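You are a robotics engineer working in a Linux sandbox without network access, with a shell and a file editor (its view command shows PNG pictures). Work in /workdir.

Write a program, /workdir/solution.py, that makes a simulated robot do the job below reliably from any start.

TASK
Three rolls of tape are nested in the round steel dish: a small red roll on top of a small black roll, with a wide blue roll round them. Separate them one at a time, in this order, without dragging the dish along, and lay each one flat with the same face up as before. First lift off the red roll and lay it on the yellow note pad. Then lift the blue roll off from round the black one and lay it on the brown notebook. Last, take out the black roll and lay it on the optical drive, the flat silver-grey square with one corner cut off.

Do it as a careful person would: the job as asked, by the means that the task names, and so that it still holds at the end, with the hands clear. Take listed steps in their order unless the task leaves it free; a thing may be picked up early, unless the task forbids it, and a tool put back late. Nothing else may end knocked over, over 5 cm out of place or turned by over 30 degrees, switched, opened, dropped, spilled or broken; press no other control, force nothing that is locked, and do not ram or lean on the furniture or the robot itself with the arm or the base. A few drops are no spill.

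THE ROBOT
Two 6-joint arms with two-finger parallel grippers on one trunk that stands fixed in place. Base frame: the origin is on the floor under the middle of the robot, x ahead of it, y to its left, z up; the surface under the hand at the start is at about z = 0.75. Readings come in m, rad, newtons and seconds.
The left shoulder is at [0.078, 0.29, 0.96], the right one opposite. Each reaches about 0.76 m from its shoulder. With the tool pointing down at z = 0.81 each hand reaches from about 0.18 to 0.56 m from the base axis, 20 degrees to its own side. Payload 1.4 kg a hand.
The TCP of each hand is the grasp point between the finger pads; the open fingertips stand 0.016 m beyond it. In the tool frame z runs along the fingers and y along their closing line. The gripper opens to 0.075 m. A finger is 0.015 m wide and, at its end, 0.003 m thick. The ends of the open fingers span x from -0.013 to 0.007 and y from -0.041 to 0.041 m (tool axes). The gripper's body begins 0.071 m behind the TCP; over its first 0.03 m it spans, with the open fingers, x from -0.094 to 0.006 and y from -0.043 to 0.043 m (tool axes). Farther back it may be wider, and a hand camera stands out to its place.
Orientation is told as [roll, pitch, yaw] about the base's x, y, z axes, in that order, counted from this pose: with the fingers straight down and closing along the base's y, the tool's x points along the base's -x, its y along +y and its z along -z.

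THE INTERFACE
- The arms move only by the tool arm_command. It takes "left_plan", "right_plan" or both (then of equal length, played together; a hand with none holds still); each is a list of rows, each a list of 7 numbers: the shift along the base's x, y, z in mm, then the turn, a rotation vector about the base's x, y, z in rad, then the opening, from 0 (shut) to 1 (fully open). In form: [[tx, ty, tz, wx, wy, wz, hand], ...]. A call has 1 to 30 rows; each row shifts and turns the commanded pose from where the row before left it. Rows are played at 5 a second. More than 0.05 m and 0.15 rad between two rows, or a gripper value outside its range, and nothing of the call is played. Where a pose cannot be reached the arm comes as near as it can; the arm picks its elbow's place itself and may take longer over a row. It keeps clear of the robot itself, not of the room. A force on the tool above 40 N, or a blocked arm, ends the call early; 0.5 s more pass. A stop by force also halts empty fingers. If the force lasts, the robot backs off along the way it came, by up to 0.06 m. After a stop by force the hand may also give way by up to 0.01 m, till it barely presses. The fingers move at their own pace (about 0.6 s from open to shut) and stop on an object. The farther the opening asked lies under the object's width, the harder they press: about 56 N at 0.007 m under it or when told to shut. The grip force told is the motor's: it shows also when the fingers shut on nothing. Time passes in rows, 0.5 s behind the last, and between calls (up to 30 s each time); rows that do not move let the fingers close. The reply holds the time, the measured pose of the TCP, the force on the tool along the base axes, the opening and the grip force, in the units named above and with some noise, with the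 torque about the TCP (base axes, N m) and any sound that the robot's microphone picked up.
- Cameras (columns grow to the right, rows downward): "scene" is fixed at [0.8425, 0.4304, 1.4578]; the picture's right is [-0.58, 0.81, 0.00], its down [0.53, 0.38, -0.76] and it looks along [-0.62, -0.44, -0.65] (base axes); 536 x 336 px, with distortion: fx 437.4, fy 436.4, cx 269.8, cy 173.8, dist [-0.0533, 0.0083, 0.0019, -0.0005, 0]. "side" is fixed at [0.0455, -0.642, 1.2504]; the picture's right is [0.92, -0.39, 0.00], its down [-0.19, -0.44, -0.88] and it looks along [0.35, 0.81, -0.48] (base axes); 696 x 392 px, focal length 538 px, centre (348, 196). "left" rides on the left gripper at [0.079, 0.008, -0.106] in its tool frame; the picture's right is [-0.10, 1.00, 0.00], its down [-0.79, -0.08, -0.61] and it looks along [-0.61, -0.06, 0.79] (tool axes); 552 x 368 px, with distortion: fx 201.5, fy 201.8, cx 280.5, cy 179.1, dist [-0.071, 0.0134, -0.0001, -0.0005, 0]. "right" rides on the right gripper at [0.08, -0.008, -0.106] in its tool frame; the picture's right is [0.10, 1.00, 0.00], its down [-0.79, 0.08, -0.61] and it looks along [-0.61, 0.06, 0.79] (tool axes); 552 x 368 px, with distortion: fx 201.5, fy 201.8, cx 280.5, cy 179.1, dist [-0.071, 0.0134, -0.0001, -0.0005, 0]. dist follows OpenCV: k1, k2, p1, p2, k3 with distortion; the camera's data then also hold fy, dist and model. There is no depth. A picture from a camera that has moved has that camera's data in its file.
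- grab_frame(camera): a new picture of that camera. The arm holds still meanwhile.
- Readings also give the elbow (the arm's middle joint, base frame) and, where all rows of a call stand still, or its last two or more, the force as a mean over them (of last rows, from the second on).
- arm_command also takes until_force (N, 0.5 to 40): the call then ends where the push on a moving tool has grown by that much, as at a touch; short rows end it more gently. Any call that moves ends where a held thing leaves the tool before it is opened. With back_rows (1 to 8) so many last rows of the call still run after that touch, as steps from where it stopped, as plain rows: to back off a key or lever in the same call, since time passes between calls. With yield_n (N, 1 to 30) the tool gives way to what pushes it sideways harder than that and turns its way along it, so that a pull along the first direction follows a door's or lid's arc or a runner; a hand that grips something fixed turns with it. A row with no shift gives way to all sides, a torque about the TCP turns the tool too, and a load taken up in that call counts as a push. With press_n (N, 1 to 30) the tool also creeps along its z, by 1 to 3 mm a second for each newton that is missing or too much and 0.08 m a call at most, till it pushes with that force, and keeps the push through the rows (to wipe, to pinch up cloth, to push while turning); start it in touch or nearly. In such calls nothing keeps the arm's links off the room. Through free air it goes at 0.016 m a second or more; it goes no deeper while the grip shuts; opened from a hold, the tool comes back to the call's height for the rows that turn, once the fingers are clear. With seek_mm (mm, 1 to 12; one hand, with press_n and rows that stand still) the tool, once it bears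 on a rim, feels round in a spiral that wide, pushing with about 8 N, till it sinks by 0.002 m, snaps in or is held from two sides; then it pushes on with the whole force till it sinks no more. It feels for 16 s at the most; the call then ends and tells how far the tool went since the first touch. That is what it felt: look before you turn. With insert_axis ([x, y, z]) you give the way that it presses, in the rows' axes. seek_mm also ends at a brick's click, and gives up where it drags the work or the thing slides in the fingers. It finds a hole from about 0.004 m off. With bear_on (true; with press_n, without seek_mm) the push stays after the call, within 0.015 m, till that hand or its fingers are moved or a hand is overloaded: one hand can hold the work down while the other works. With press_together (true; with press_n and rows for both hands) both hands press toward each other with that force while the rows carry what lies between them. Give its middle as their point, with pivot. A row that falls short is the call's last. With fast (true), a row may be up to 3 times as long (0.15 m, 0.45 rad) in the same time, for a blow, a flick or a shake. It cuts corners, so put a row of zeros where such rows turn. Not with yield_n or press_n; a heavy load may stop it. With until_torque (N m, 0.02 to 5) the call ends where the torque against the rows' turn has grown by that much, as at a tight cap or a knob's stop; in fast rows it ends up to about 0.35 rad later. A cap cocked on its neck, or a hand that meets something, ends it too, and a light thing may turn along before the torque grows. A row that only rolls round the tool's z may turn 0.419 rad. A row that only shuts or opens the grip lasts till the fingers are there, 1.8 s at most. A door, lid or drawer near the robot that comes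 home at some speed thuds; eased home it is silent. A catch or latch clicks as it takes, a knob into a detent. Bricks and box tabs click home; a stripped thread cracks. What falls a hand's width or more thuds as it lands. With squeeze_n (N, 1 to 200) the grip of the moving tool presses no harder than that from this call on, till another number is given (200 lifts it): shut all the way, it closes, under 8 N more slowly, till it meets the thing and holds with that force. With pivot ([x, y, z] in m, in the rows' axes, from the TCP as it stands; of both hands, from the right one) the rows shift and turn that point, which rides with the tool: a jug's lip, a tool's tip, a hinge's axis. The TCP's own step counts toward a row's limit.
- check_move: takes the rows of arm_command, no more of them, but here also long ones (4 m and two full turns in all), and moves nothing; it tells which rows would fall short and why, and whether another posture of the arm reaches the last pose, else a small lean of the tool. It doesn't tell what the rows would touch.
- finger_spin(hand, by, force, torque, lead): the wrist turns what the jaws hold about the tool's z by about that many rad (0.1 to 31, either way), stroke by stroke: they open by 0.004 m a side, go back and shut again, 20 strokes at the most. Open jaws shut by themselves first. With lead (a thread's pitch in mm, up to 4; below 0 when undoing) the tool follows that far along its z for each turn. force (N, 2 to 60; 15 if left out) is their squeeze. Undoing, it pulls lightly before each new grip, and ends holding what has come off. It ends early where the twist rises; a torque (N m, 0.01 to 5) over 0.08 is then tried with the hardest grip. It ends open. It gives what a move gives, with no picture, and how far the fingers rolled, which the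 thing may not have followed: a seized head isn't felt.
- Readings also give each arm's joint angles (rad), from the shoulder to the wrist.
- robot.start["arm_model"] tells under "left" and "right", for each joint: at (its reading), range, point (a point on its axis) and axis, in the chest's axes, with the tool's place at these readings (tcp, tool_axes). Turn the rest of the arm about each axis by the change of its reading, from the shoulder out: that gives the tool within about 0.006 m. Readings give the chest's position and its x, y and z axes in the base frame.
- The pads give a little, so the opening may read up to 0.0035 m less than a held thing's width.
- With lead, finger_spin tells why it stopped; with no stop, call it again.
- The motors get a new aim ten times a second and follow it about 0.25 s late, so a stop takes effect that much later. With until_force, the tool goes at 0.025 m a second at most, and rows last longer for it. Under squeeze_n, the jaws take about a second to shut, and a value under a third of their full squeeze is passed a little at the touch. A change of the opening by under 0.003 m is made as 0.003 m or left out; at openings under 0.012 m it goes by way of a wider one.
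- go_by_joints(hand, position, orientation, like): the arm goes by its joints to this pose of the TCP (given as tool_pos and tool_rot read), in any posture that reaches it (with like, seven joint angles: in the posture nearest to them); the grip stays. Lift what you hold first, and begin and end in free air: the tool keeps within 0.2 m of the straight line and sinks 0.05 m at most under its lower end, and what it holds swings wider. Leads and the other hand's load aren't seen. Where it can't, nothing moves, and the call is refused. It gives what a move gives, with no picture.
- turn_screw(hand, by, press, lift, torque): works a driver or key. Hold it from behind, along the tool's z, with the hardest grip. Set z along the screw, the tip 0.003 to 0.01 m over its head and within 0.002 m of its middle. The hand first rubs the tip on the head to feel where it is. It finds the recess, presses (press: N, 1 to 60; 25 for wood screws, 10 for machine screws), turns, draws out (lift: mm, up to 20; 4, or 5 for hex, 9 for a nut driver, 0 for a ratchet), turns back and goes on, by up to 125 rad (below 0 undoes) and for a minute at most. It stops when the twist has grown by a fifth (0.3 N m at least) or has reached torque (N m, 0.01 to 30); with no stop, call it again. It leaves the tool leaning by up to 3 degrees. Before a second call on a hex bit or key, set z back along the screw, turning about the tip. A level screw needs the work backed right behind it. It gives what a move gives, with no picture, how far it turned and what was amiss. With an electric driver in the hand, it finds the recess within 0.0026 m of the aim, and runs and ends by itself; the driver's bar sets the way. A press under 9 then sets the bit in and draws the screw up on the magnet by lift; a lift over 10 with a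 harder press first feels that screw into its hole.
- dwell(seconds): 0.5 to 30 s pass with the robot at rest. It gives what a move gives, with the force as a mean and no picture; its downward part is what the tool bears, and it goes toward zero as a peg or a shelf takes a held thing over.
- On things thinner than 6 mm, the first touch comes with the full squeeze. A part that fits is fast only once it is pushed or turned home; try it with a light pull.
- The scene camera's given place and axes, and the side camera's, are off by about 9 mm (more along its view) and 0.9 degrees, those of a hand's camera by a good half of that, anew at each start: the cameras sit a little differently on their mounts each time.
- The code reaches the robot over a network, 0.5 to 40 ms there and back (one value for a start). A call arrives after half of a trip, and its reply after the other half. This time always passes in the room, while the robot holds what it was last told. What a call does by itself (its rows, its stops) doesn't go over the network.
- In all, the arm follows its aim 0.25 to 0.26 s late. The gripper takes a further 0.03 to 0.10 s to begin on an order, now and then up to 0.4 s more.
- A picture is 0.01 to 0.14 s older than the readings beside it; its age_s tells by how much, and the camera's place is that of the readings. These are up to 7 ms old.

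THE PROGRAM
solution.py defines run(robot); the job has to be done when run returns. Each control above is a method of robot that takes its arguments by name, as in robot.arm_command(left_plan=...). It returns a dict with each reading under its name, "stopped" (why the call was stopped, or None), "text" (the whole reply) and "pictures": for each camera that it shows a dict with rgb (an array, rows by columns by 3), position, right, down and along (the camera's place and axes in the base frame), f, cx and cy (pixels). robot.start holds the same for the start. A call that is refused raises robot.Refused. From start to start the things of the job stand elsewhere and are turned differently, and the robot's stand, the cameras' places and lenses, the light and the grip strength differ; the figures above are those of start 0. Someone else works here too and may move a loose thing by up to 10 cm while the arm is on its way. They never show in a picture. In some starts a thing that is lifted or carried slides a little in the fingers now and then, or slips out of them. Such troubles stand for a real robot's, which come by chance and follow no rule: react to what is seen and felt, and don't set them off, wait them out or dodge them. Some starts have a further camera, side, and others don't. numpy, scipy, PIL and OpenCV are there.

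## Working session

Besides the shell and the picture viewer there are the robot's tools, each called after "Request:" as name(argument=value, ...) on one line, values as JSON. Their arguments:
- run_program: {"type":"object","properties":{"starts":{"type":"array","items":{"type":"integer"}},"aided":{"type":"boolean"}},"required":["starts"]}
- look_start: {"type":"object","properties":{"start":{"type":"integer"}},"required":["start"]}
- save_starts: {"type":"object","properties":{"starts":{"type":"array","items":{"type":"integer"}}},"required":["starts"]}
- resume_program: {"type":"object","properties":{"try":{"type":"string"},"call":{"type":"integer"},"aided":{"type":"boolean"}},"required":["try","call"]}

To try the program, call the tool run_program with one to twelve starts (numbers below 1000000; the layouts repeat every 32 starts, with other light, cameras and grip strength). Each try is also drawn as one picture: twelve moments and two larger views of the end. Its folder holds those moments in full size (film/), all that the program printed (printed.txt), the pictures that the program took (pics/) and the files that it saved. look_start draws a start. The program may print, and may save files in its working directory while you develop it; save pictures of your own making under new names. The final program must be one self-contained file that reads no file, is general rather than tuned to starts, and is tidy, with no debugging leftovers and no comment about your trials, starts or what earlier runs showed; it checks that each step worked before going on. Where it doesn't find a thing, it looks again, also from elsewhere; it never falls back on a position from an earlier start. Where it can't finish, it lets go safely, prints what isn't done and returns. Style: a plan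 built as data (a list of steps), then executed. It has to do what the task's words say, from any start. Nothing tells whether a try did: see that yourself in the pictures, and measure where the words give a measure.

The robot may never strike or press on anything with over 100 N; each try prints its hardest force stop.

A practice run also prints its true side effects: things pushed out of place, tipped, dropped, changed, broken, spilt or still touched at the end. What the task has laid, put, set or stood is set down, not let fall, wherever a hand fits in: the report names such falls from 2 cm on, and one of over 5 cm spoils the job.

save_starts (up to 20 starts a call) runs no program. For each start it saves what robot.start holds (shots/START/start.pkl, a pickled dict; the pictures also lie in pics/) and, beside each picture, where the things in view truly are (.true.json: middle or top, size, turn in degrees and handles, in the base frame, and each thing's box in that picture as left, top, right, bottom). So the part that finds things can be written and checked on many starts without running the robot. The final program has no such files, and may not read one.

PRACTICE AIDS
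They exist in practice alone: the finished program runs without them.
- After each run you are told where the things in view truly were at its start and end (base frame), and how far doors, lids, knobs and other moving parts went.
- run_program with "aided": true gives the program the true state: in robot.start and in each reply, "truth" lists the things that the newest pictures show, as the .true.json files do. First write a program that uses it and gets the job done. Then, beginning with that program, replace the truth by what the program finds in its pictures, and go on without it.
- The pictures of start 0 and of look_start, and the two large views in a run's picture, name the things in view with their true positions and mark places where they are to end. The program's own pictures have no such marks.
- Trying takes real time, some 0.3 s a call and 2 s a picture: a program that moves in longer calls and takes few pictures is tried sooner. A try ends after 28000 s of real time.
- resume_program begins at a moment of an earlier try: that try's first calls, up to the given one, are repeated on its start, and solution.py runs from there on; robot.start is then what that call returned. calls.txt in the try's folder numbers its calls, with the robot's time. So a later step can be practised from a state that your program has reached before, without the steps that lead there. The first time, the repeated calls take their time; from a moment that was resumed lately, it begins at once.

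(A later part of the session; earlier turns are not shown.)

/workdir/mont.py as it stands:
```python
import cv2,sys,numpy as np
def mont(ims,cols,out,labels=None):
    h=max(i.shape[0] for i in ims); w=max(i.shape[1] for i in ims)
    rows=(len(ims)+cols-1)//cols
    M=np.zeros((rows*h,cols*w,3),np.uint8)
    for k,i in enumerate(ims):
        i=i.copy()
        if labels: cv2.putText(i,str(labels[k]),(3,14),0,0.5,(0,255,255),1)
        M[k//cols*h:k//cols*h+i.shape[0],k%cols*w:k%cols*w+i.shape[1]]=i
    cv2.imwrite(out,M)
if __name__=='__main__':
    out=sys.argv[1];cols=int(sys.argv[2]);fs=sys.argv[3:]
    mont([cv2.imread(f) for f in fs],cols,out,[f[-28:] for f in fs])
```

View /workdir/v/a.png

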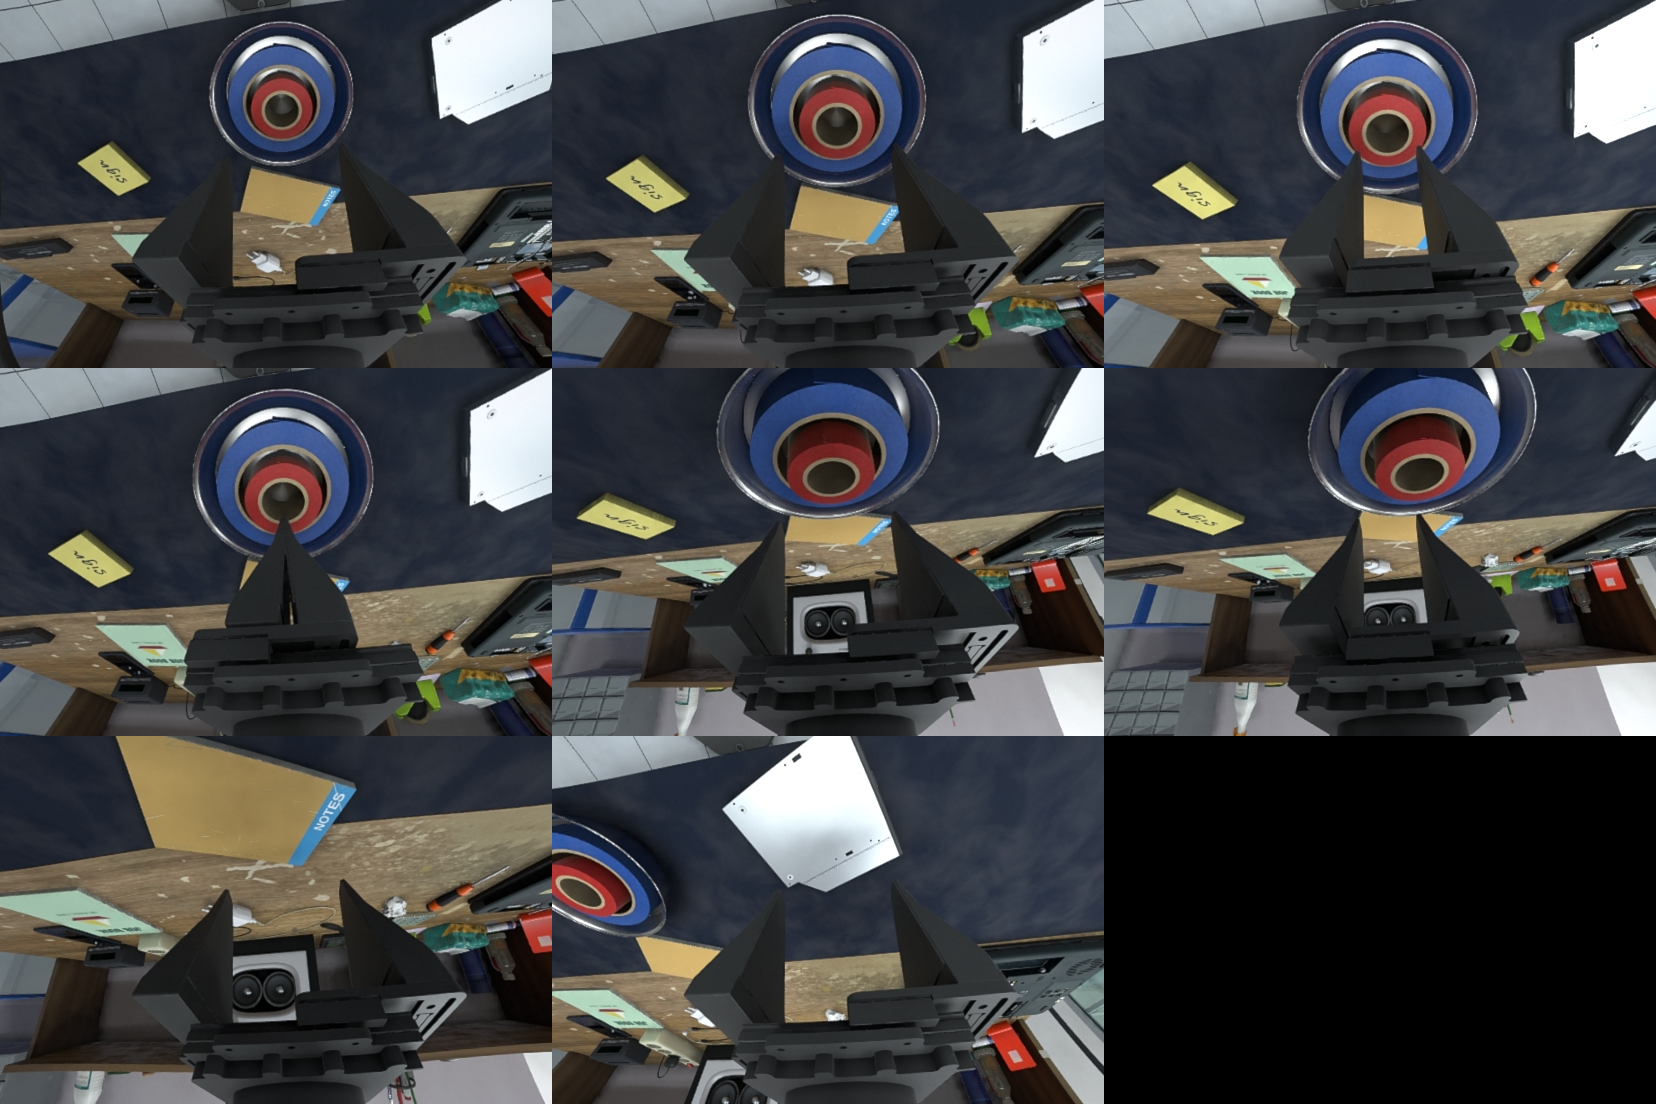

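View /workdir/runs/004_start0/film.png

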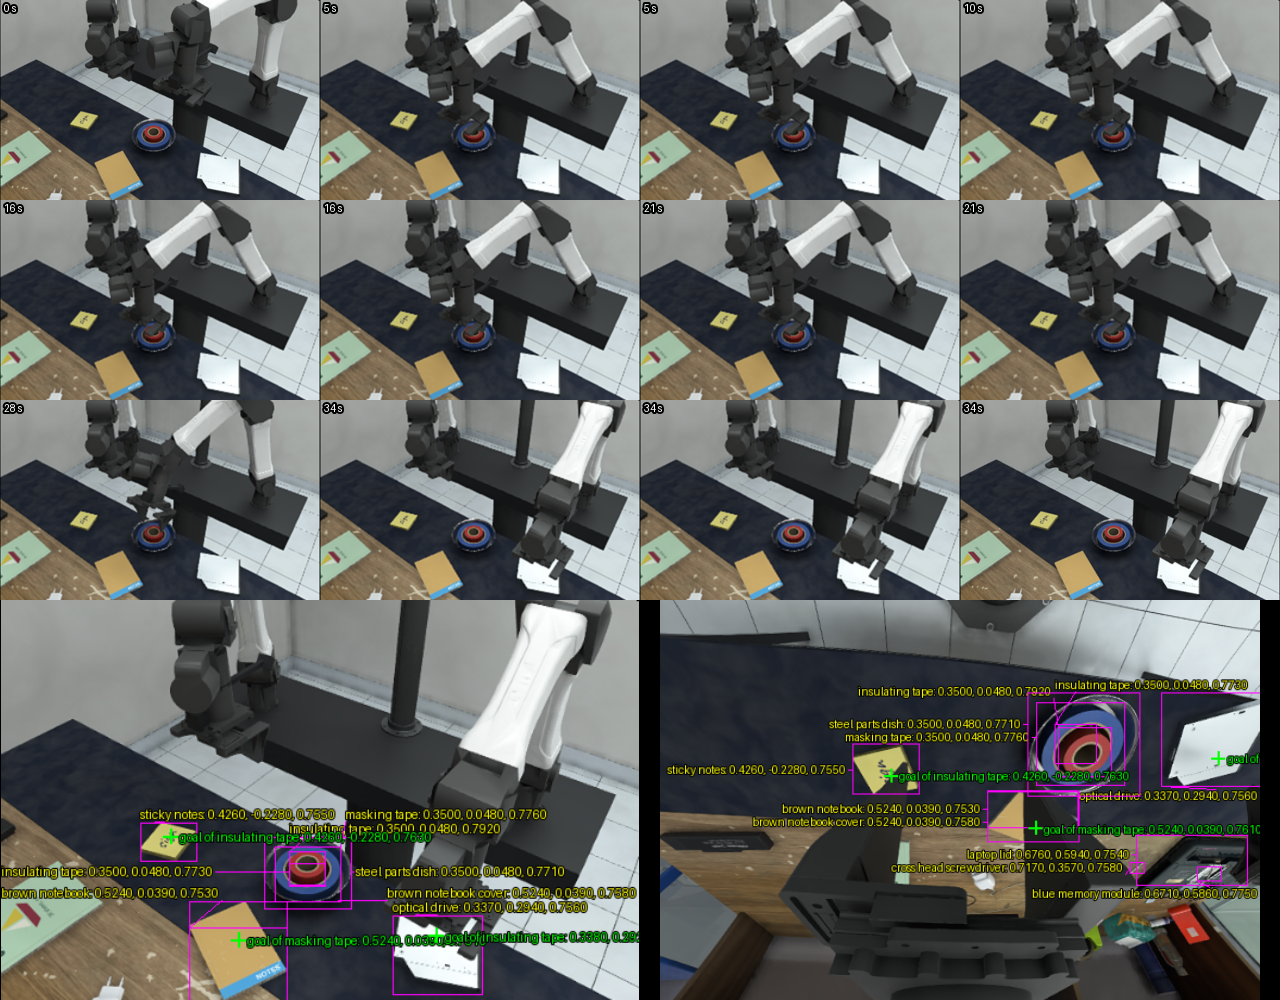

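```bash
cd /workdir; cat > solution.py <<'E'
import numpy as np, pickle, time, os
from scipy.spatial.transform import Rotation as Ro
np.set_printoptions(precision=4,suppress=True)
BASE={'left':np.array([.06,.3]),'right':np.array([.06,-.3])}
def ori(yaw,pitch): return Ro.from_euler('yz',[-pitch,yaw],degrees=True)
def run(robot):
    log=[('start',None,None,robot.start)]
    r=robot.start
    S={h:dict(p=np.array(r[h+'_tool_pos']),R=Ro.from_euler('xyz',r[h+'_tool_rot']),g=1.) for h in BASE}
    def rows(h,p,R,g,n):
        st=S[h];a=st['p'][:2]-BASE[h];b=p[:2]-BASE[h]
        t=np.linspace(0,1,n+1);t=t*t*(3-2*t)*.5+.5*t
        rad=np.hypot(*a)+(np.hypot(*b)-np.hypot(*a))*t
        an=np.arctan2(a[1],a[0])+(np.arctan2(b[1],b[0])-np.arctan2(a[1],a[0]))*t
        P=np.c_[BASE[h][0]+rad*np.cos(an),BASE[h][1]+rad*np.sin(an),st['p'][2]+(p[2]-st['p'][2])*t]
        w=(R*st['R'].inv()).as_rotvec()
        return [[*map(float,d*1000),*map(float,w*dt),g] for d,dt in zip(np.diff(P,axis=0),np.diff(t))]
    def go(tag,**T):
        for n in range(1,31):
            pl={h+'_plan':rows(h,np.array(p),R,g,n) for h,(p,R,g) in T.items()}
            A=np.vstack(list(pl.values()))
            if np.linalg.norm(A[:,:3],axis=1).max()<40 and np.linalg.norm(A[:,3:6],axis=1).max()<.14: break
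        r=robot.arm_command(**pl)
        for h,(p,R,g) in T.items():
            S[h].update(p=np.array(p),R=R,g=g)
            if 'out of reach' in r['text'] or r['stopped']:
                print(tag,[l[:150] for l in r['text'].split('\n') if 'reach' in l],r['stopped'])
                S[h].update(p=np.array(r[h+'_tool_pos']),R=Ro.from_euler('xyz',r[h+'_tool_rot']))
        log.append((tag,None,{h:dict(S[h]) for h in S},r))
    def pic(tag,c):
        r=robot.grab_frame(camera=c); log.append((tag,c,log[-1][3] if log[-1][1] is None else log[-1][2],r))
    park={'left':([.17,.56,.96],ori(105,0)),'right':([.17,-.56,.96],ori(-105,0))}
    go('park',**{h:(*park[h],1.) for h in park})
    pic('park','scene')
    for g in (1.,.7,.35,0.):
        if g<1: go('open',**{h:(*park[h],g) for h in park})
        for h in park: pic('floor',h)
    tr={t['name']:np.array(t['centre']) for t in r['truth']}
    c=tr['steel parts dish']*[1,1,0]
    for h in park:
        d=c[:2]-BASE[h]; az=np.degrees(np.arctan2(d[1],d[0]))
        if np.hypot(*d)>.52: continue
        p0=0 if np.hypot(*d)<.46 else 15
        go('above',**{h:(c+[0,0,.92],ori(az,p0),1.)});pic('above',h)
        for tag,z,yaw,pitch in [('a',.85,az,p0),('b',.84,az+50,p0),('c',.84,az-50,p0),('d',.845,az,30)]:
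            go(tag,**{h:(c+[0,0,z],ori(yaw,pitch),1.)});pic(tag,h)
        go('up',**{h:(c+[0,0,.92],ori(az,15),1.)})
        for n in ('sticky notes','brown notebook','optical drive'):
            t=tr[n]*[1,1,0];d=t[:2]-BASE[h]; az=np.degrees(np.arctan2(d[1],d[0]))
            if np.hypot(*d)>.58: continue
            go(n,**{h:(t+[0,0,.86],ori(az,10 if np.hypot(*d)<.5 else 30),1.)});pic(n,h)
        go('up',**{h:(S[h]['p']*[1,1,0]+[-.05,0,.92],S[h]['R'],1.)})
        go('park',**{h:(*park[h],1.)})
    pickle.dump(log,open('log.pkl','wb'))
E
```

```text
(no output)
```

Request:
run_program(starts=[1,3,8,10,15,16], aided=true)

```text
start 1: the program ran to its end; ended at 55 s after 45 calls; force stops 0; side effects: none; picture: runs/005_start1/film.png
truly, at the start (base frame, m): insulating tape middle [0.389, 0.01, 0.792], turned -90.0 degrees; sticky notes middle [0.438, -0.195, 0.755], turned 165.0 degrees; masking tape middle [0.389, 0.01, 0.776], turned -90.0 degrees; brown notebook middle [0.559, 0.01, 0.753], turned 0.0 degrees; insulating tape middle [0.389, 0.01, 0.773], turned -90.0 degrees; optical drive middle [0.381, 0.254, 0.756], turned -80.0 degrees; steel parts dish middle [0.389, 0.01, 0.771], turned -90.0 degrees; brown notebook cover middle [0.56, 0.01, 0.758], turned to -0.0 degrees (shut 0.0, open 180.0)
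truly, at the end (base frame, m): insulating tape middle [0.389, 0.01, 0.792], turned -90.0 degrees; sticky notes middle [0.438, -0.195, 0.755], turned 165.0 degrees; masking tape middle [0.389, 0.01, 0.776], turned -90.0 degrees; brown notebook middle [0.559, 0.01, 0.753], turned 0.0 degrees; insulating tape middle [0.389, 0.01, 0.773], turned -90.0 degrees; optical drive middle [0.381, 0.254, 0.756], turned -80.0 degrees
truly, parts that move: brown notebook cover turns from 0 (shut) to 180 (open) degrees: -0 at the start, -0 to -0 on the way, -0 at the end; green notebook cover turns from 0 (shut) to 180 (open) degrees: -0 at the start, -0 to -0 on the way, -0 at the end
above ['right hand out of reach, approached as far as the arm can: row 23 (row 23: joint 4 at its end (1 is at the shoulder); short by 0.025 m and 0.07 rad)'] None

start 3: the program ran to its end; ended at 58 s after 47 calls; force stops 0; side effects: none; picture: runs/005_start3/film.png
truly, at the start (base frame, m): insulating tape middle [0.35, 0.017, 0.792], turned -90.0 degrees; sticky notes middle [0.457, -0.177, 0.755], turned -47.0 degrees; masking tape middle [0.35, 0.017, 0.776], turned -90.0 degrees; brown notebook middle [0.543, 0.021, 0.753], turned -65.0 degrees; insulating tape middle [0.35, 0.017, 0.773], turned -90.0 degrees; optical drive middle [0.338, 0.213, 0.756], turned 103.0 degrees; steel parts dish middle [0.35, 0.017, 0.771], turned -90.0 degrees; brown notebook cover middle [0.543, 0.02, 0.758], turned to -0.0 degrees (shut 0.0, open 180.0); cross head screwdriver middle [0.717, 0.257, 0.758], turned -102.0 degrees
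truly, at the end (base frame, m): insulating tape middle [0.35, 0.017, 0.792], turned -90.0 degrees; sticky notes middle [0.457, -0.177, 0.755], turned -47.0 degrees; masking tape middle [0.35, 0.017, 0.776], turned -90.0 degrees; brown notebook middle [0.543, 0.021, 0.753], turned -65.0 degrees; insulating tape middle [0.35, 0.017, 0.773], turned -90.0 degrees; optical drive middle [0.338, 0.213, 0.756], turned 103.0 degrees
truly, parts that move: brown notebook cover turns from 0 (shut) to 180 (open) degrees: -0 at the start, -0 to -0 on the way, -0 at the end; battery lock slider slides from 0 (shut) to 6 (open) mm: 0 at the start, 0 to 0 on the way, 0 at the end; green notebook cover turns from 0 (shut) to 180 (open) degrees: -0 at the start, -0 to -0 on the way, -0 at the end

start 8: the program ran to its end; ended at 30 s after 28 calls; force stops 0; side effects: none; picture: runs/005_start8/film.png
truly, at the start (base frame, m): insulating tape middle [0.47, -0.04, 0.792], turned -90.0 degrees; sticky notes middle [0.407, -0.195, 0.755], turned 91.0 degrees; masking tape middle [0.47, -0.04, 0.776], turned -90.0 degrees; brown notebook middle [0.64, -0.04, 0.753], turned 0.0 degrees; insulating tape middle [0.47, -0.04, 0.773], turned -90.0 degrees; optical drive middle [0.481, 0.262, 0.756], turned -154.0 degrees; steel parts dish middle [0.47, -0.04, 0.771], turned -90.0 degrees; brown notebook cover middle [0.64, -0.04, 0.758], turned to -0.0 degrees (shut 0.0, open 180.0)
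truly, at the end (base frame, m): insulating tape middle [0.47, -0.04, 0.792], turned -90.0 degrees; sticky notes middle [0.407, -0.195, 0.755], turned 91.0 degrees; masking tape middle [0.47, -0.04, 0.776], turned -90.0 degrees; brown notebook middle [0.64, -0.04, 0.753], turned 0.0 degrees; insulating tape middle [0.47, -0.04, 0.773], turned -90.0 degrees; optical drive middle [0.481, 0.262, 0.756], turned -154.0 degrees
truly, parts that move: brown notebook cover turns from 0 (shut) to 180 (open) degrees: -0 at the start, -0 to -0 on the way, -0 at the end; green notebook cover turns from 0 (shut) to 180 (open) degrees: -0 at the start, -0 to -0 on the way, -0 at the end

start 10: the program ran to its end; ended at 54 s after 43 calls; force stops 0; side effects: none; picture: runs/005_start10/film.png
truly, at the start (base frame, m): insulating tape middle [0.4, -0.004, 0.792], turned -90.0 degrees; sticky notes middle [0.515, -0.274, 0.755], turned 53.0 degrees; masking tape middle [0.4, -0.004, 0.776], turned -90.0 degrees; brown notebook middle [0.587, -0.045, 0.753], turned 91.0 degrees; insulating tape middle [0.4, -0.004, 0.773], turned -90.0 degrees; optical drive middle [0.381, 0.232, 0.756], turned -141.0 degrees; steel parts dish middle [0.4, -0.004, 0.771], turned -90.0 degrees; brown notebook cover middle [0.587, -0.045, 0.758], turned to -0.0 degrees (shut 0.0, open 180.0); usb charger middle [0.754, -0.088, 0.764], turned 124.0 degrees
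truly, at the end (base frame, m): insulating tape middle [0.4, -0.004, 0.792], turned -90.0 degrees; sticky notes middle [0.515, -0.274, 0.755], turned 53.0 degrees; masking tape middle [0.4, -0.004, 0.776], turned -90.0 degrees; brown notebook middle [0.587, -0.045, 0.753], turned 91.0 degrees; insulating tape middle [0.4, -0.004, 0.773], turned -90.0 degrees; optical drive middle [0.381, 0.232, 0.756], turned -141.0 degrees
truly, parts that move: brown notebook cover turns from 0 (shut) to 180 (open) degrees: -0 at the start, -0 to -0 on the way, -0 at the end; green notebook cover turns from 0 (shut) to 180 (open) degrees: -0 at the start, -0 to -0 on the way, -0 at the end
above ['left hand out of reach, approached as far as the arm can: row 22 (row 22: joint 4 at its end (1 is at the shoulder); short by 0.019 m and 0.052 rad)'] None
above ['right hand out of reach, approached as far as the arm can: row 22 (row 22: joint 4 at its end (1 is at the shoulder); short by 0.017 m and 0.052 rad)'] None

start 15: the program ran to its end; ended at 55 s after 45 calls; force stops 0; side effects: none; picture: runs/005_start15/film.png
truly, at the start (base frame, m): insulating tape middle [0.4, -0.006, 0.792], turned -90.0 degrees; sticky notes middle [0.521, -0.221, 0.755], turned 97.0 degrees; masking tape middle [0.4, -0.006, 0.776], turned -90.0 degrees; brown notebook middle [0.581, -0.047, 0.753], turned -129.0 degrees; insulating tape middle [0.4, -0.006, 0.773], turned -90.0 degrees; optical drive middle [0.439, 0.218, 0.756], turned -95.0 degrees; steel parts dish middle [0.4, -0.006, 0.771], turned -90.0 degrees; brown notebook cover middle [0.581, -0.048, 0.758], turned to -0.0 degrees (shut 0.0, open 180.0)
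truly, at the end (base frame, m): insulating tape middle [0.4, -0.006, 0.792], turned -90.0 degrees; sticky notes middle [0.521, -0.221, 0.755], turned 97.0 degrees; masking tape middle [0.4, -0.006, 0.776], turned -90.0 degrees; brown notebook middle [0.581, -0.047, 0.753], turned -129.0 degrees; insulating tape middle [0.4, -0.006, 0.773], turned -90.0 degrees; optical drive middle [0.439, 0.218, 0.756], turned -95.0 degrees
truly, parts that move: brown notebook cover turns from 0 (shut) to 180 (open) degrees: -0 at the start, -0 to -0 on the way, -0 at the end; green notebook cover turns from 0 (shut) to 180 (open) degrees: -0 at the start, -0 to -0 on the way, -0 at the end
above ['left hand out of reach, approached as far as the arm can: row 22 (row 22: joint 4 at its end (1 is at the shoulder); short by 0.028 m and 0.087 rad)'] None
above ['right hand out of reach, approached as far as the arm can: row 23 (row 23: joint 4 at its end (1 is at the shoulder); short by 0.021 m and 0.07 rad)'] None

start 16: the program ran to its end; ended at 58 s after 47 calls; force stops 0; side effects: none; picture: runs/005_start16/film.png
truly, at the start (base frame, m): insulating tape middle [0.393, 0.01, 0.792], turned -90.0 degrees; sticky notes middle [0.52, -0.265, 0.755], turned 160.0 degrees; masking tape middle [0.393, 0.01, 0.776], turned -90.0 degrees; brown notebook middle [0.533, 0.003, 0.753], turned 179.0 degrees; insulating tape middle [0.393, 0.01, 0.773], turned -90.0 degrees; optical drive middle [0.527, 0.268, 0.756], turned 133.0 degrees; steel parts dish middle [0.393, 0.01, 0.771], turned -90.0 degrees; brown notebook cover middle [0.533, 0.003, 0.758], turned to -0.0 degrees (shut 0.0, open 180.0)
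truly, at the end (base frame, m): insulating tape middle [0.393, 0.01, 0.792], turned -90.0 degrees; sticky notes middle [0.52, -0.265, 0.755], turned 160.0 degrees; masking tape middle [0.393, 0.01, 0.776], turned -90.0 degrees; brown notebook middle [0.533, 0.003, 0.753], turned 179.0 degrees; insulating tape middle [0.393, 0.01, 0.773], turned -90.0 degrees; optical drive middle [0.527, 0.268, 0.756], turned 133.0 degrees
truly, parts that move: brown notebook cover turns from 0 (shut) to 180 (open) degrees: -0 at the start, -0 to -0 on the way, -0 at the end; green notebook cover turns from 0 (shut) to 180 (open) degrees: -0 at the start, -0 to -0 on the way, -0 at the end; laptop lid turns from 0 (shut) to 130 (open) degrees: -0 at the start, -0 to -0 on the way, -0 at the end; memory clip on the battery side slides from 0 (shut) to 4 (open) mm: 0 at the start, 0 to 0 on the way, 0 at the end
above ['right hand out of reach, approached as far as the arm can: row 22 (row 22: joint 4 at its end (1 is at the shoulder); short by 0.01 m and 0.035 rad)'] None
```

```bash
cd /workdir; cp solution.py probe2.py; python3 - <<'E'
import pickle,cv2,glob,numpy as np
from mont import mont
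ims=[]
for f in sorted(glob.glob('runs/005_*/log.pkl'))[:2]:
    L=pickle.load(open(f,'rb'))
    P=[r['pictures'][c]['rgb'][...,::-1] for t,c,s,r in L if c and t in('floor','park')]
    ims+=[P[0],P[1],P[2]]
mont(ims,3,'v/a.png')
im=P[1]
cv2.imwrite('v/b.png',cv2.resize((255*(im[110:320,120:480]/255.)**.6).astype(np.uint8),None,fx=4,fy=4,interpolation=cv2.INTER_CUBIC))
E
```

```text
(no output)
```

View /workdir/v/a.png

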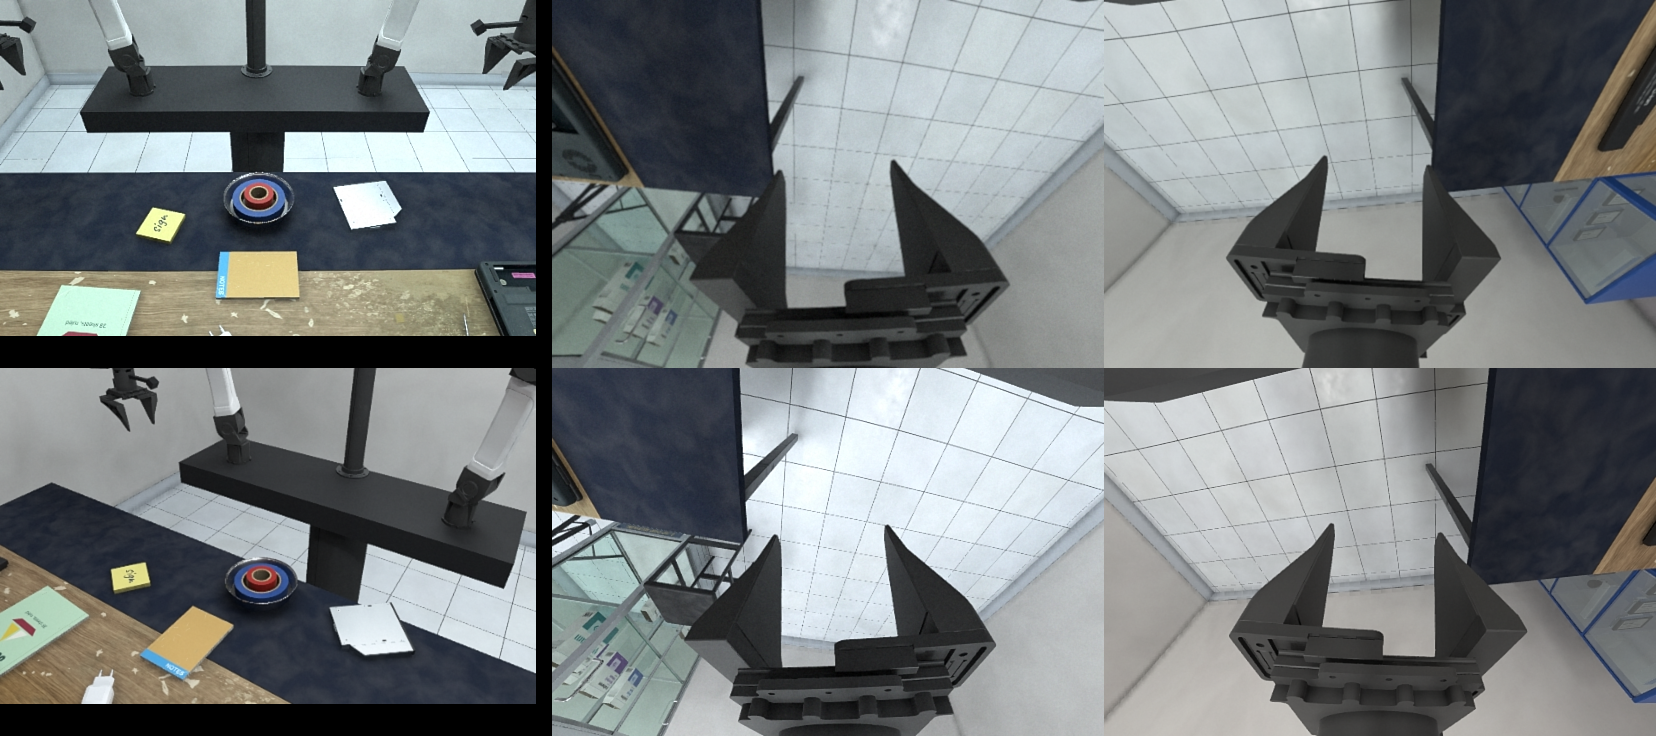

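View /workdir/v/b.png

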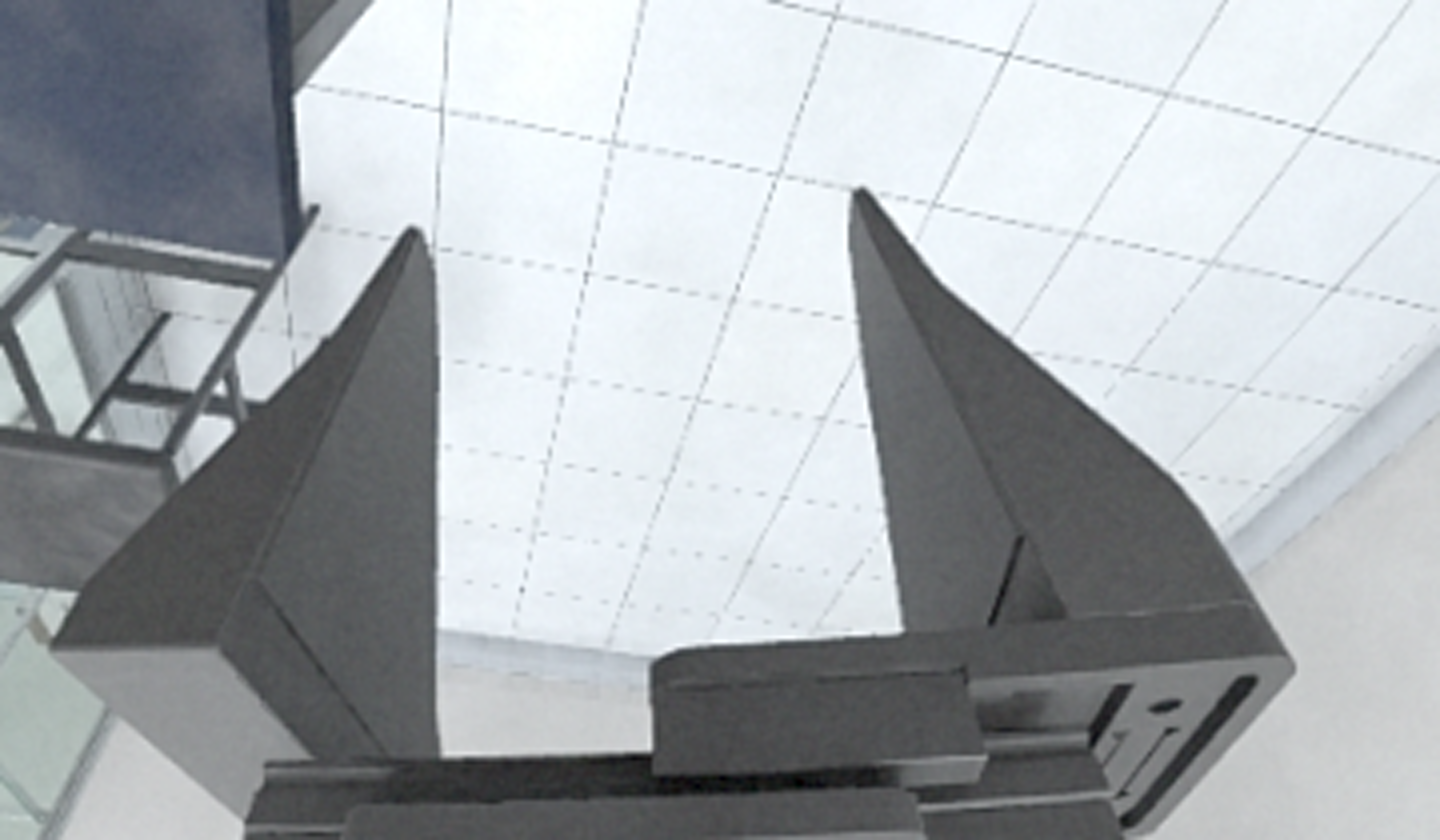

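```bash
cd /workdir; cat > cam.py <<'E'
import numpy as np,cv2
from scipy.spatial.transform import Rotation as Ro
from scipy import ndimage as ni
R0=np.diag([-1.,1,-1])
def tool(r,h): return np.array(r[h+'_tool_pos']),Ro.from_euler('xyz',r[h+'_tool_rot']).as_matrix()@R0
class Cam:
    def __init__(s,p):
        s.rgb=p['rgb'];s.p=np.array(p['position'],float);R=np.c_[p['right'],p['down'],p['along']]
        u,_,v=np.linalg.svd(R);s.R=u@v
        s.K=np.array([[p['f'],0,p['cx']],[0,p.get('fy',p['f']),p['cy']],[0,0,1]]);s.d=np.array(p.get('dist',np.zeros(5)),float)
    def pix(s,X):
        x=X[...,0]/X[...,2];y=X[...,1]/X[...,2];r=x*x+y*y;k1,k2,p1,p2,k3=s.d
        g=1+r*(k1+r*(k2+r*k3))
        return np.stack([s.K[0,0]*(x*g+2*p1*x*y+p2*(r+2*x*x))+s.K[0,2],s.K[1,1]*(y*g+p1*(r+2*y*y)+2*p2*x*y)+s.K[1,2]],-1)
    def proj(s,P): return s.pix((P-s.p)@s.R)
    def rays(s,uv):
        n=cv2.undistortPointsIter(np.asarray(uv,float).reshape(-1,1,2),s.K,s.d,None,None,(3,30,1e-6))[:,0]
        return np.c_[n,np.ones(len(n))]@s.R.T
    def in_tool(s,tp,tR):
        s.p=tR.T@(s.p-tp);s.R=tR.T@s.R;return s
E
cat > fing1.py <<'E'
import pickle,glob
from cam import *
np.set_printoptions(precision=2,suppress=True,linewidth=150)
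data=[]
for f in sorted(glob.glob('runs/005_*/log.pkl')):
    L=pickle.load(open(f,'rb'))
    for h in ('left','right'):
        ob=[]
        for t,c,r,g in L:
            if t=='floor' and c==h:
                C=Cam(g['pictures'][h]).in_tool(*tool(r,h));w=r[h+'_width']
                G=cv2.GaussianBlur(C.rgb.astype(np.float32).mean(2),(0,0),.6)
                m=(G<95).astype(np.uint8)
                m=cv2.morphologyEx(m,cv2.MORPH_OPEN,np.ones((2,2),np.uint8))
                cs,_=cv2.findContours(m,cv2.RETR_LIST,cv2.CHAIN_APPROX_NONE)
                uv=np.vstack([c[:,0] for c in cs if len(c)>100]).astype(float)
                gx=ni.gaussian_filter(G,1,order=(0,1));gy=ni.gaussian_filter(G,1,order=(1,0))
                n=np.c_[ni.map_coordinates(gx,uv.T[::-1],order=1),ni.map_coordinates(gy,uv.T[::-1],order=1)];n/=np.linalg.norm(n,axis=1)[:,None]+1e-9
                s=np.arange(-4,4.01,.1)
                pr=ni.map_coordinates(G,(uv[:,None]+n[:,None]*s[:,None]).transpose(2,0,1)[::-1],order=3)
                lo=pr[:,10:40].min(1);hi=pr[:,60:].mean(1)
                ok=(hi>130)&(pr[:,60:].std(1)<8)&(lo<70)
                k=np.argmax(np.gradient(pr,axis=1)[:,20:60],1)+20
                uv=uv+n*s[k][:,None]
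                ob.append((w,uv[ok],n[ok],C))
        data.append((f,h,ob))
        print(f[9:17],h,C.p*1000,C.K[0,0],np.degrees(Ro.from_matrix(C.R).as_rotvec()),[o[0] for o in ob])
pickle.dump(data,open('fing.pkl','wb'))
img=np.full((900,1500,3),255,np.uint8)
for k,(f,h,ob) in enumerate(data[:6]):
    for (w,uv,n,C),col in zip(ob,[(255,0,0),(0,150,0),(0,0,255),(0,0,0)]):
        d=C.rays(uv);P=C.p+d*((.006-C.p[0])/d[:,0])[:,None]
        for p in P:
            if abs(p[1])<.09 and -.08<p[2]<.03:
                u=(abs(p[1])-w/2)*np.sign(p[1])+.04*np.sign(p[1]) 
                cv2.circle(img,(int(250+k%3*500+u*3000),int(100+k//3*450-p[2]*4000)),1,col,-1)
cv2.imwrite('v/a.png',img)
E
python3 fing1.py
```

```text
start1/l left [  79.58    7.16 -106.69] 201.5 [-28.39 -31.42  91.78] [0.0749, 0.0528, 0.0258, 0.0]
start1/l right [  79.4    -8.24 -105.48] 201.5 [-30.6  -27.75  81.13] [0.0749, 0.0528, 0.0258, 0.0]
start10/ left [  80.02    7.83 -106.69] 201.5 [-28.43 -31.39  91.72] [0.0749, 0.053, 0.026, 0.0]
start10/ right [  79.96   -7.73 -105.51] 201.5 [-30.67 -27.6   81.13] [0.0749, 0.053, 0.026, 0.0]
start15/ left [  79.25    6.98 -106.73] 201.5 [-28.45 -31.29  91.79] [0.0751, 0.0529, 0.0259, 0.0]
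start15/ right [  79.37   -7.94 -105.61] 201.5 [-30.59 -27.78  81.18] [0.0751, 0.0529, 0.0259, 0.0]
start16/ left [  79.07    7.95 -106.8 ] 201.5 [-28.35 -31.37  91.68] [0.075, 0.053, 0.026, 0.0]
start16/ right [  79.2    -7.77 -105.81] 201.5 [-30.65 -27.61  81.04] [0.075, 0.053, 0.026, 0.0]
start3/l left [  78.77    7.64 -106.65] 201.5 [-28.42 -31.45  91.91] [0.0749, 0.0529, 0.0259, 0.0]
start3/l right [  79.08   -7.61 -105.35] 201.5 [-30.57 -27.77  81.12] [0.0749, 0.0529, 0.0259, 0.0]
start8/l left [  79.91    7.39 -106.68] 201.5 [-28.48 -31.38  91.76] [0.075, 0.0529, 0.026, 0.0]
start8/l right [  79.73   -8.04 -105.71] 201.5 [-30.54 -27.65  81.1 ] [0.075, 0.0529, 0.026, 0.0]
```

View /workdir/v/a.png

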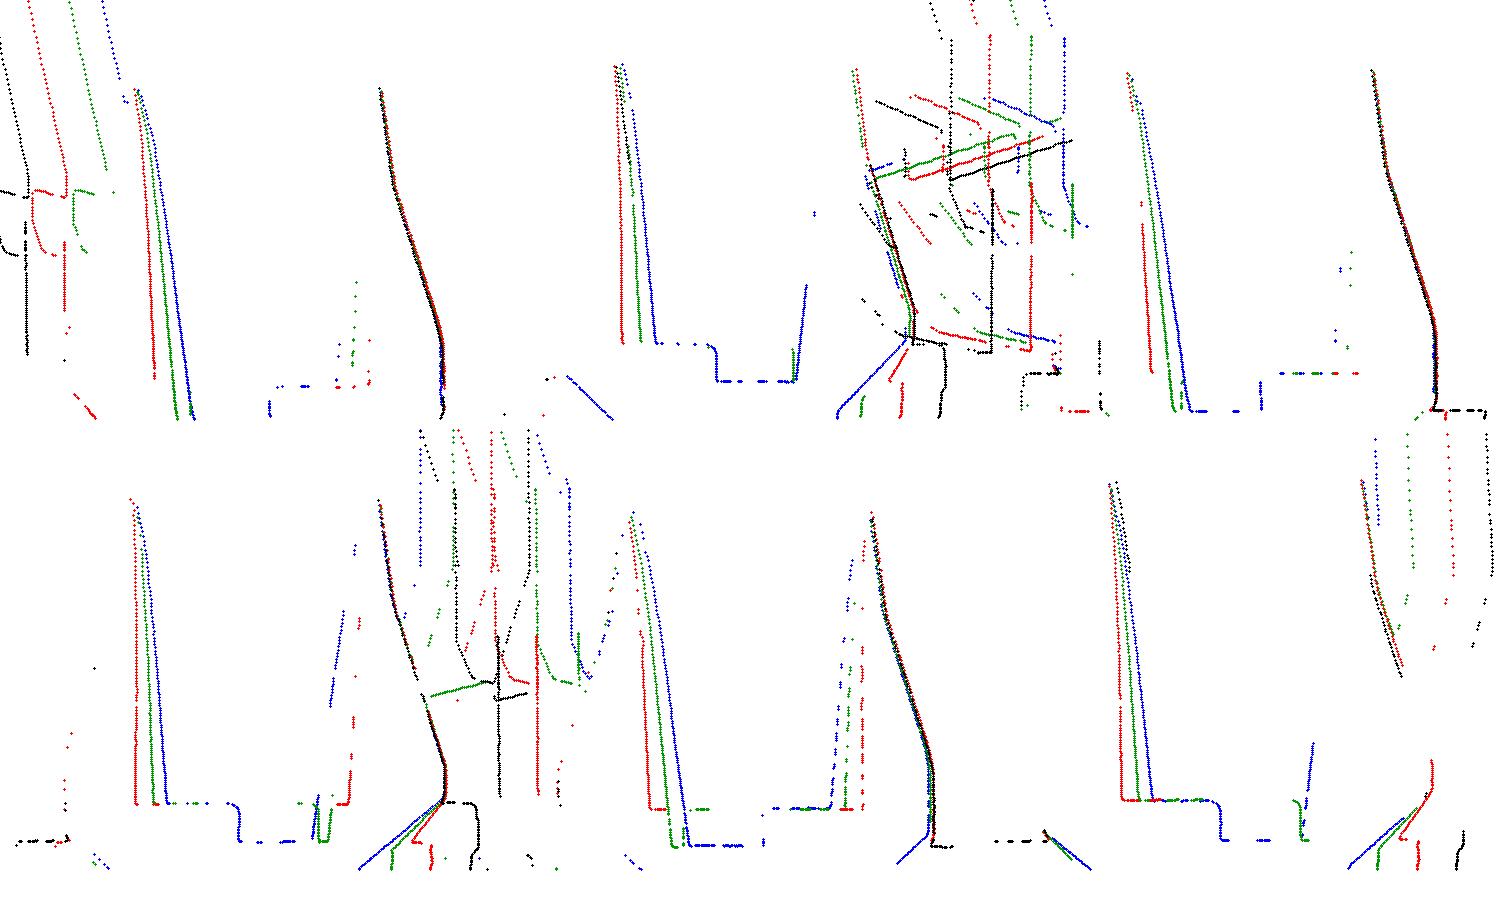

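```bash
cd /workdir; cat > fing2.py <<'E'
import pickle,glob,sys
from cam import *
from scipy.optimize import least_squares
np.set_printoptions(precision=2,suppress=True,linewidth=150)
cams=[]
for f in sorted(glob.glob('runs/005_*/log.pkl')):
    L=pickle.load(open(f,'rb'))
    for h in ('left','right'):
        N=Cam(L[0][3]['pictures'][h]).in_tool(*tool(L[0][3],h))
        cams.append((N,[(r[h+'_width'],cv2.GaussianBlur(g['pictures'][h]['rgb'].astype(np.float32).mean(2),(0,0),.7)) for t,c,r,g in L if t=='floor' and c==h]))
# model in mm
ZO=np.array([14,5,-5,-10,-15,-25,-35,-45,-50.]);UO=np.array([2.5,4,5.5,6.5,8,12,16,20,22.])
def model(m):
    x0,x1=m[0],m[1];uo=m[2:11];xi=m[11:16];tip=m[16:19]
    return x0,x1,uo,xi,tip
ZI=np.array([14,8,0,-15,-35.])
m=np.r_[6,6,UO,-8,-15,-22,-37,-57, 5,1,16]
def pts(m,w):
    x0,x1,uo,xi,tip=model(m);P=[];T=[];S=[]
    for sg in(-1,1):
        z=np.linspace(14,-50,33);x=np.interp(z,[-50,14],[x1,x0]);u=np.interp(-z,-ZO,uo)
        A=np.c_[x,sg*(u+w*500),z];P.append(A);T.append(np.gradient(A,axis=0));S+=[sg]*len(z)
        if w>.04:
            z=np.linspace(14,-35,25);A=np.c_[np.interp(-z,-ZI,xi),sg*w*500+0*z,z];P.append(A);T.append(np.gradient(A,axis=0));S+=[-sg]*len(z)
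        if w>.01:
            P.append([[tip[0],sg*(tip[1]+w*500),tip[2]]]);T.append([[0,1,0]]);S+=[1]
    return np.vstack(P)/1000,np.vstack(T)/1000,np.array(S)
def proj(N,e,P): return N.pix((P-N.p-e[:3]/1000)@(Ro.from_rotvec(np.radians(e[3:])).as_matrix()@N.R))
def find(G,uv,n,reach):
    s=np.arange(-reach,reach+.01,.25)
    pr=ni.map_coordinates(G,(uv[:,None]+n[:,None]*s[:,None]).transpose(2,0,1)[::-1],order=3,mode='nearest')
    g=np.gradient(pr,axis=1)*4;k=np.clip(g.argmax(1),1,len(s)-2);i=np.arange(len(k))
    a,b,c=g[i,k-1],g[i,k],g[i,k+1]
    return s[k]+.25*np.clip(.5*(a-c)/(a-2*b+c-1e-9),-1,1),b,g
def geo(N,e,m,w):
    P,T,S=pts(m,w);uv=proj(N,e,P);t=proj(N,e,P+T*.01)-uv;t/=np.linalg.norm(t,axis=1)[:,None]
    return uv,np.c_[t[:,1],-t[:,0]]*S[:,None]
E_=np.zeros((len(cams),6))
for k,(N,obs) in enumerate(cams):
    best=(-1e9,0)
    D=[(w,ni.gaussian_filter(G,1.5,order=(0,1)),ni.gaussian_filter(G,1.5,order=(1,0))) for w,G in obs[:2]]
    for a in np.arange(-10,11,1.5):
      for b in np.arange(-10,11,1.):
        for c in np.arange(-12,13,4):
            e=np.r_[N.R@[b,a,c],0,0,0];sc=0
            for w,gx,gy in D:
                uv,n=geo(N,e,m,w);i=np.round(uv).astype(int)
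                sc+=np.sqrt(np.clip(gx[i[:,1],i[:,0]]*n[:,0]+gy[i[:,1],i[:,0]]*n[:,1],0,None)).sum()
            if sc>best[0]: best=(sc,e)
    E_[k]=best[1]
for reach in (6,4,3,2,2,2):
    M=[]
    for k,(N,obs) in enumerate(cams):
        for w,G in obs:
            uv,n=geo(N,E_[k],m,w);o,st,_=find(G,uv,n,reach)
            M.append((k,w,uv+n*o[:,None],n,(st>15)*1.))
    def res(x):
        m=x[:19];E=x[19:].reshape(-1,6)
        r=[((proj(cams[k][0],E[k],pts(m,w)[0])-q)*n).sum(1)*wt/.25 for k,w,q,n,wt in M]
        return np.concatenate(r+[(E/[3,3,3,.3,.3,.3]).ravel(),[(m[18]-16)/.05,(m[0]-6)/.05,(m[16]-5)/.05,(m[17]-1.)/.05]])
    r=least_squares(res,np.r_[m,E_.ravel()],loss='soft_l1',max_nfev=15);m=r.x[:19];E_=r.x[19:].reshape(-1,6)
    print(reach,np.median(np.abs(r.fun[r.fun!=0]))*.25,m)
print(E_,E_.mean(0))
ims=[]
for k in (0,1,2,5):
    N,obs=cams[k];w,G=obs[0];im=cv2.cvtColor(cv2.resize(G[130:290,140:430],None,fx=3,fy=3).astype(np.uint8),8)
    for p in geo(N,E_[k],m,w)[0]: cv2.circle(im,tuple(np.round((p-[140,130]+.5)*3-.5).astype(int)),1,(0,0,255),-1)
    ims.append(im)
from mont import mont;mont(ims,2,'v/a.png')
pickle.dump((m,E_),open('fing_fit.pkl','wb'))
E
time python3 fing2.py
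```

```text
6 0.2934962510917506 [  5.9    6.36   1.83   3.5    5.22   6.07   7.77  11.95  16.08  20.2   21.96 -11.08 -16.47 -22.25 -29.77 -42.33   5.03   1.    16.02]
4 0.27792319698694745 [  5.99   6.59   1.79   3.44   5.18   5.97   7.55  11.74  15.83  19.98  21.8  -10.06 -15.73 -21.77 -30.73 -43.15   5.01   1.    16.  ]
3 0.27789981356068777 [  6.     6.58   1.77   3.45   5.17   5.99   7.52  11.74  15.82  19.97  21.79  -9.99 -15.67 -21.75 -30.72 -43.14   5.     1.    16.  ]
2 0.27566681258409914 [  6.01   6.55   1.76   3.45   5.17   5.99   7.53  11.75  15.83  19.98  21.81  -9.97 -15.64 -21.73 -30.71 -43.13   4.99   1.    15.99]
2 0.27633038764026974 [  6.01   6.54   1.76   3.45   5.17   5.99   7.53  11.75  15.84  19.99  21.81  -9.98 -15.64 -21.73 -30.71 -43.13   4.99   1.    15.99]
2 0.276190121902372 [  6.01   6.54   1.76   3.45   5.17   5.99   7.53  11.75  15.84  19.99  21.81  -9.98 -15.64 -21.73 -30.71 -43.14   4.99   1.    15.99]
[[ 0.06 -2.11 10.15 -0.06  0.28  0.2 ]
 [ 5.88  6.15 -3.93  0.37 -0.31 -0.29]
 [-0.48  1.64  6.88 -0.16 -0.05  0.11]
 [ 0.27 -1.65  1.28 -0.07  0.33 -0.1 ]
 [ 2.39 -0.3   1.46 -0.22  0.01 -0.32]
 [-4.24  4.35  3.19 -0.76 -0.11 -0.15]
 [-5.09 -2.38  9.02 -0.45  0.1  -0.42]
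 [-2.88 -0.14  4.94  0.43 -0.16  0.1 ]
 [ 0.21 -0.81 -1.06  0.26 -0.17  0.11]
 [ 0.71  5.17  2.42 -0.22  0.26 -0.14]
 [ 0.64  1.91  4.41 -0.66  0.07 -0.1 ]
 [-4.14  1.47 15.88 -0.28  0.05  0.22]] [-0.56  1.11  4.55 -0.15  0.02 -0.06]
real	0m38.493s
user	0m41.873s
sys	0m0.214s
```

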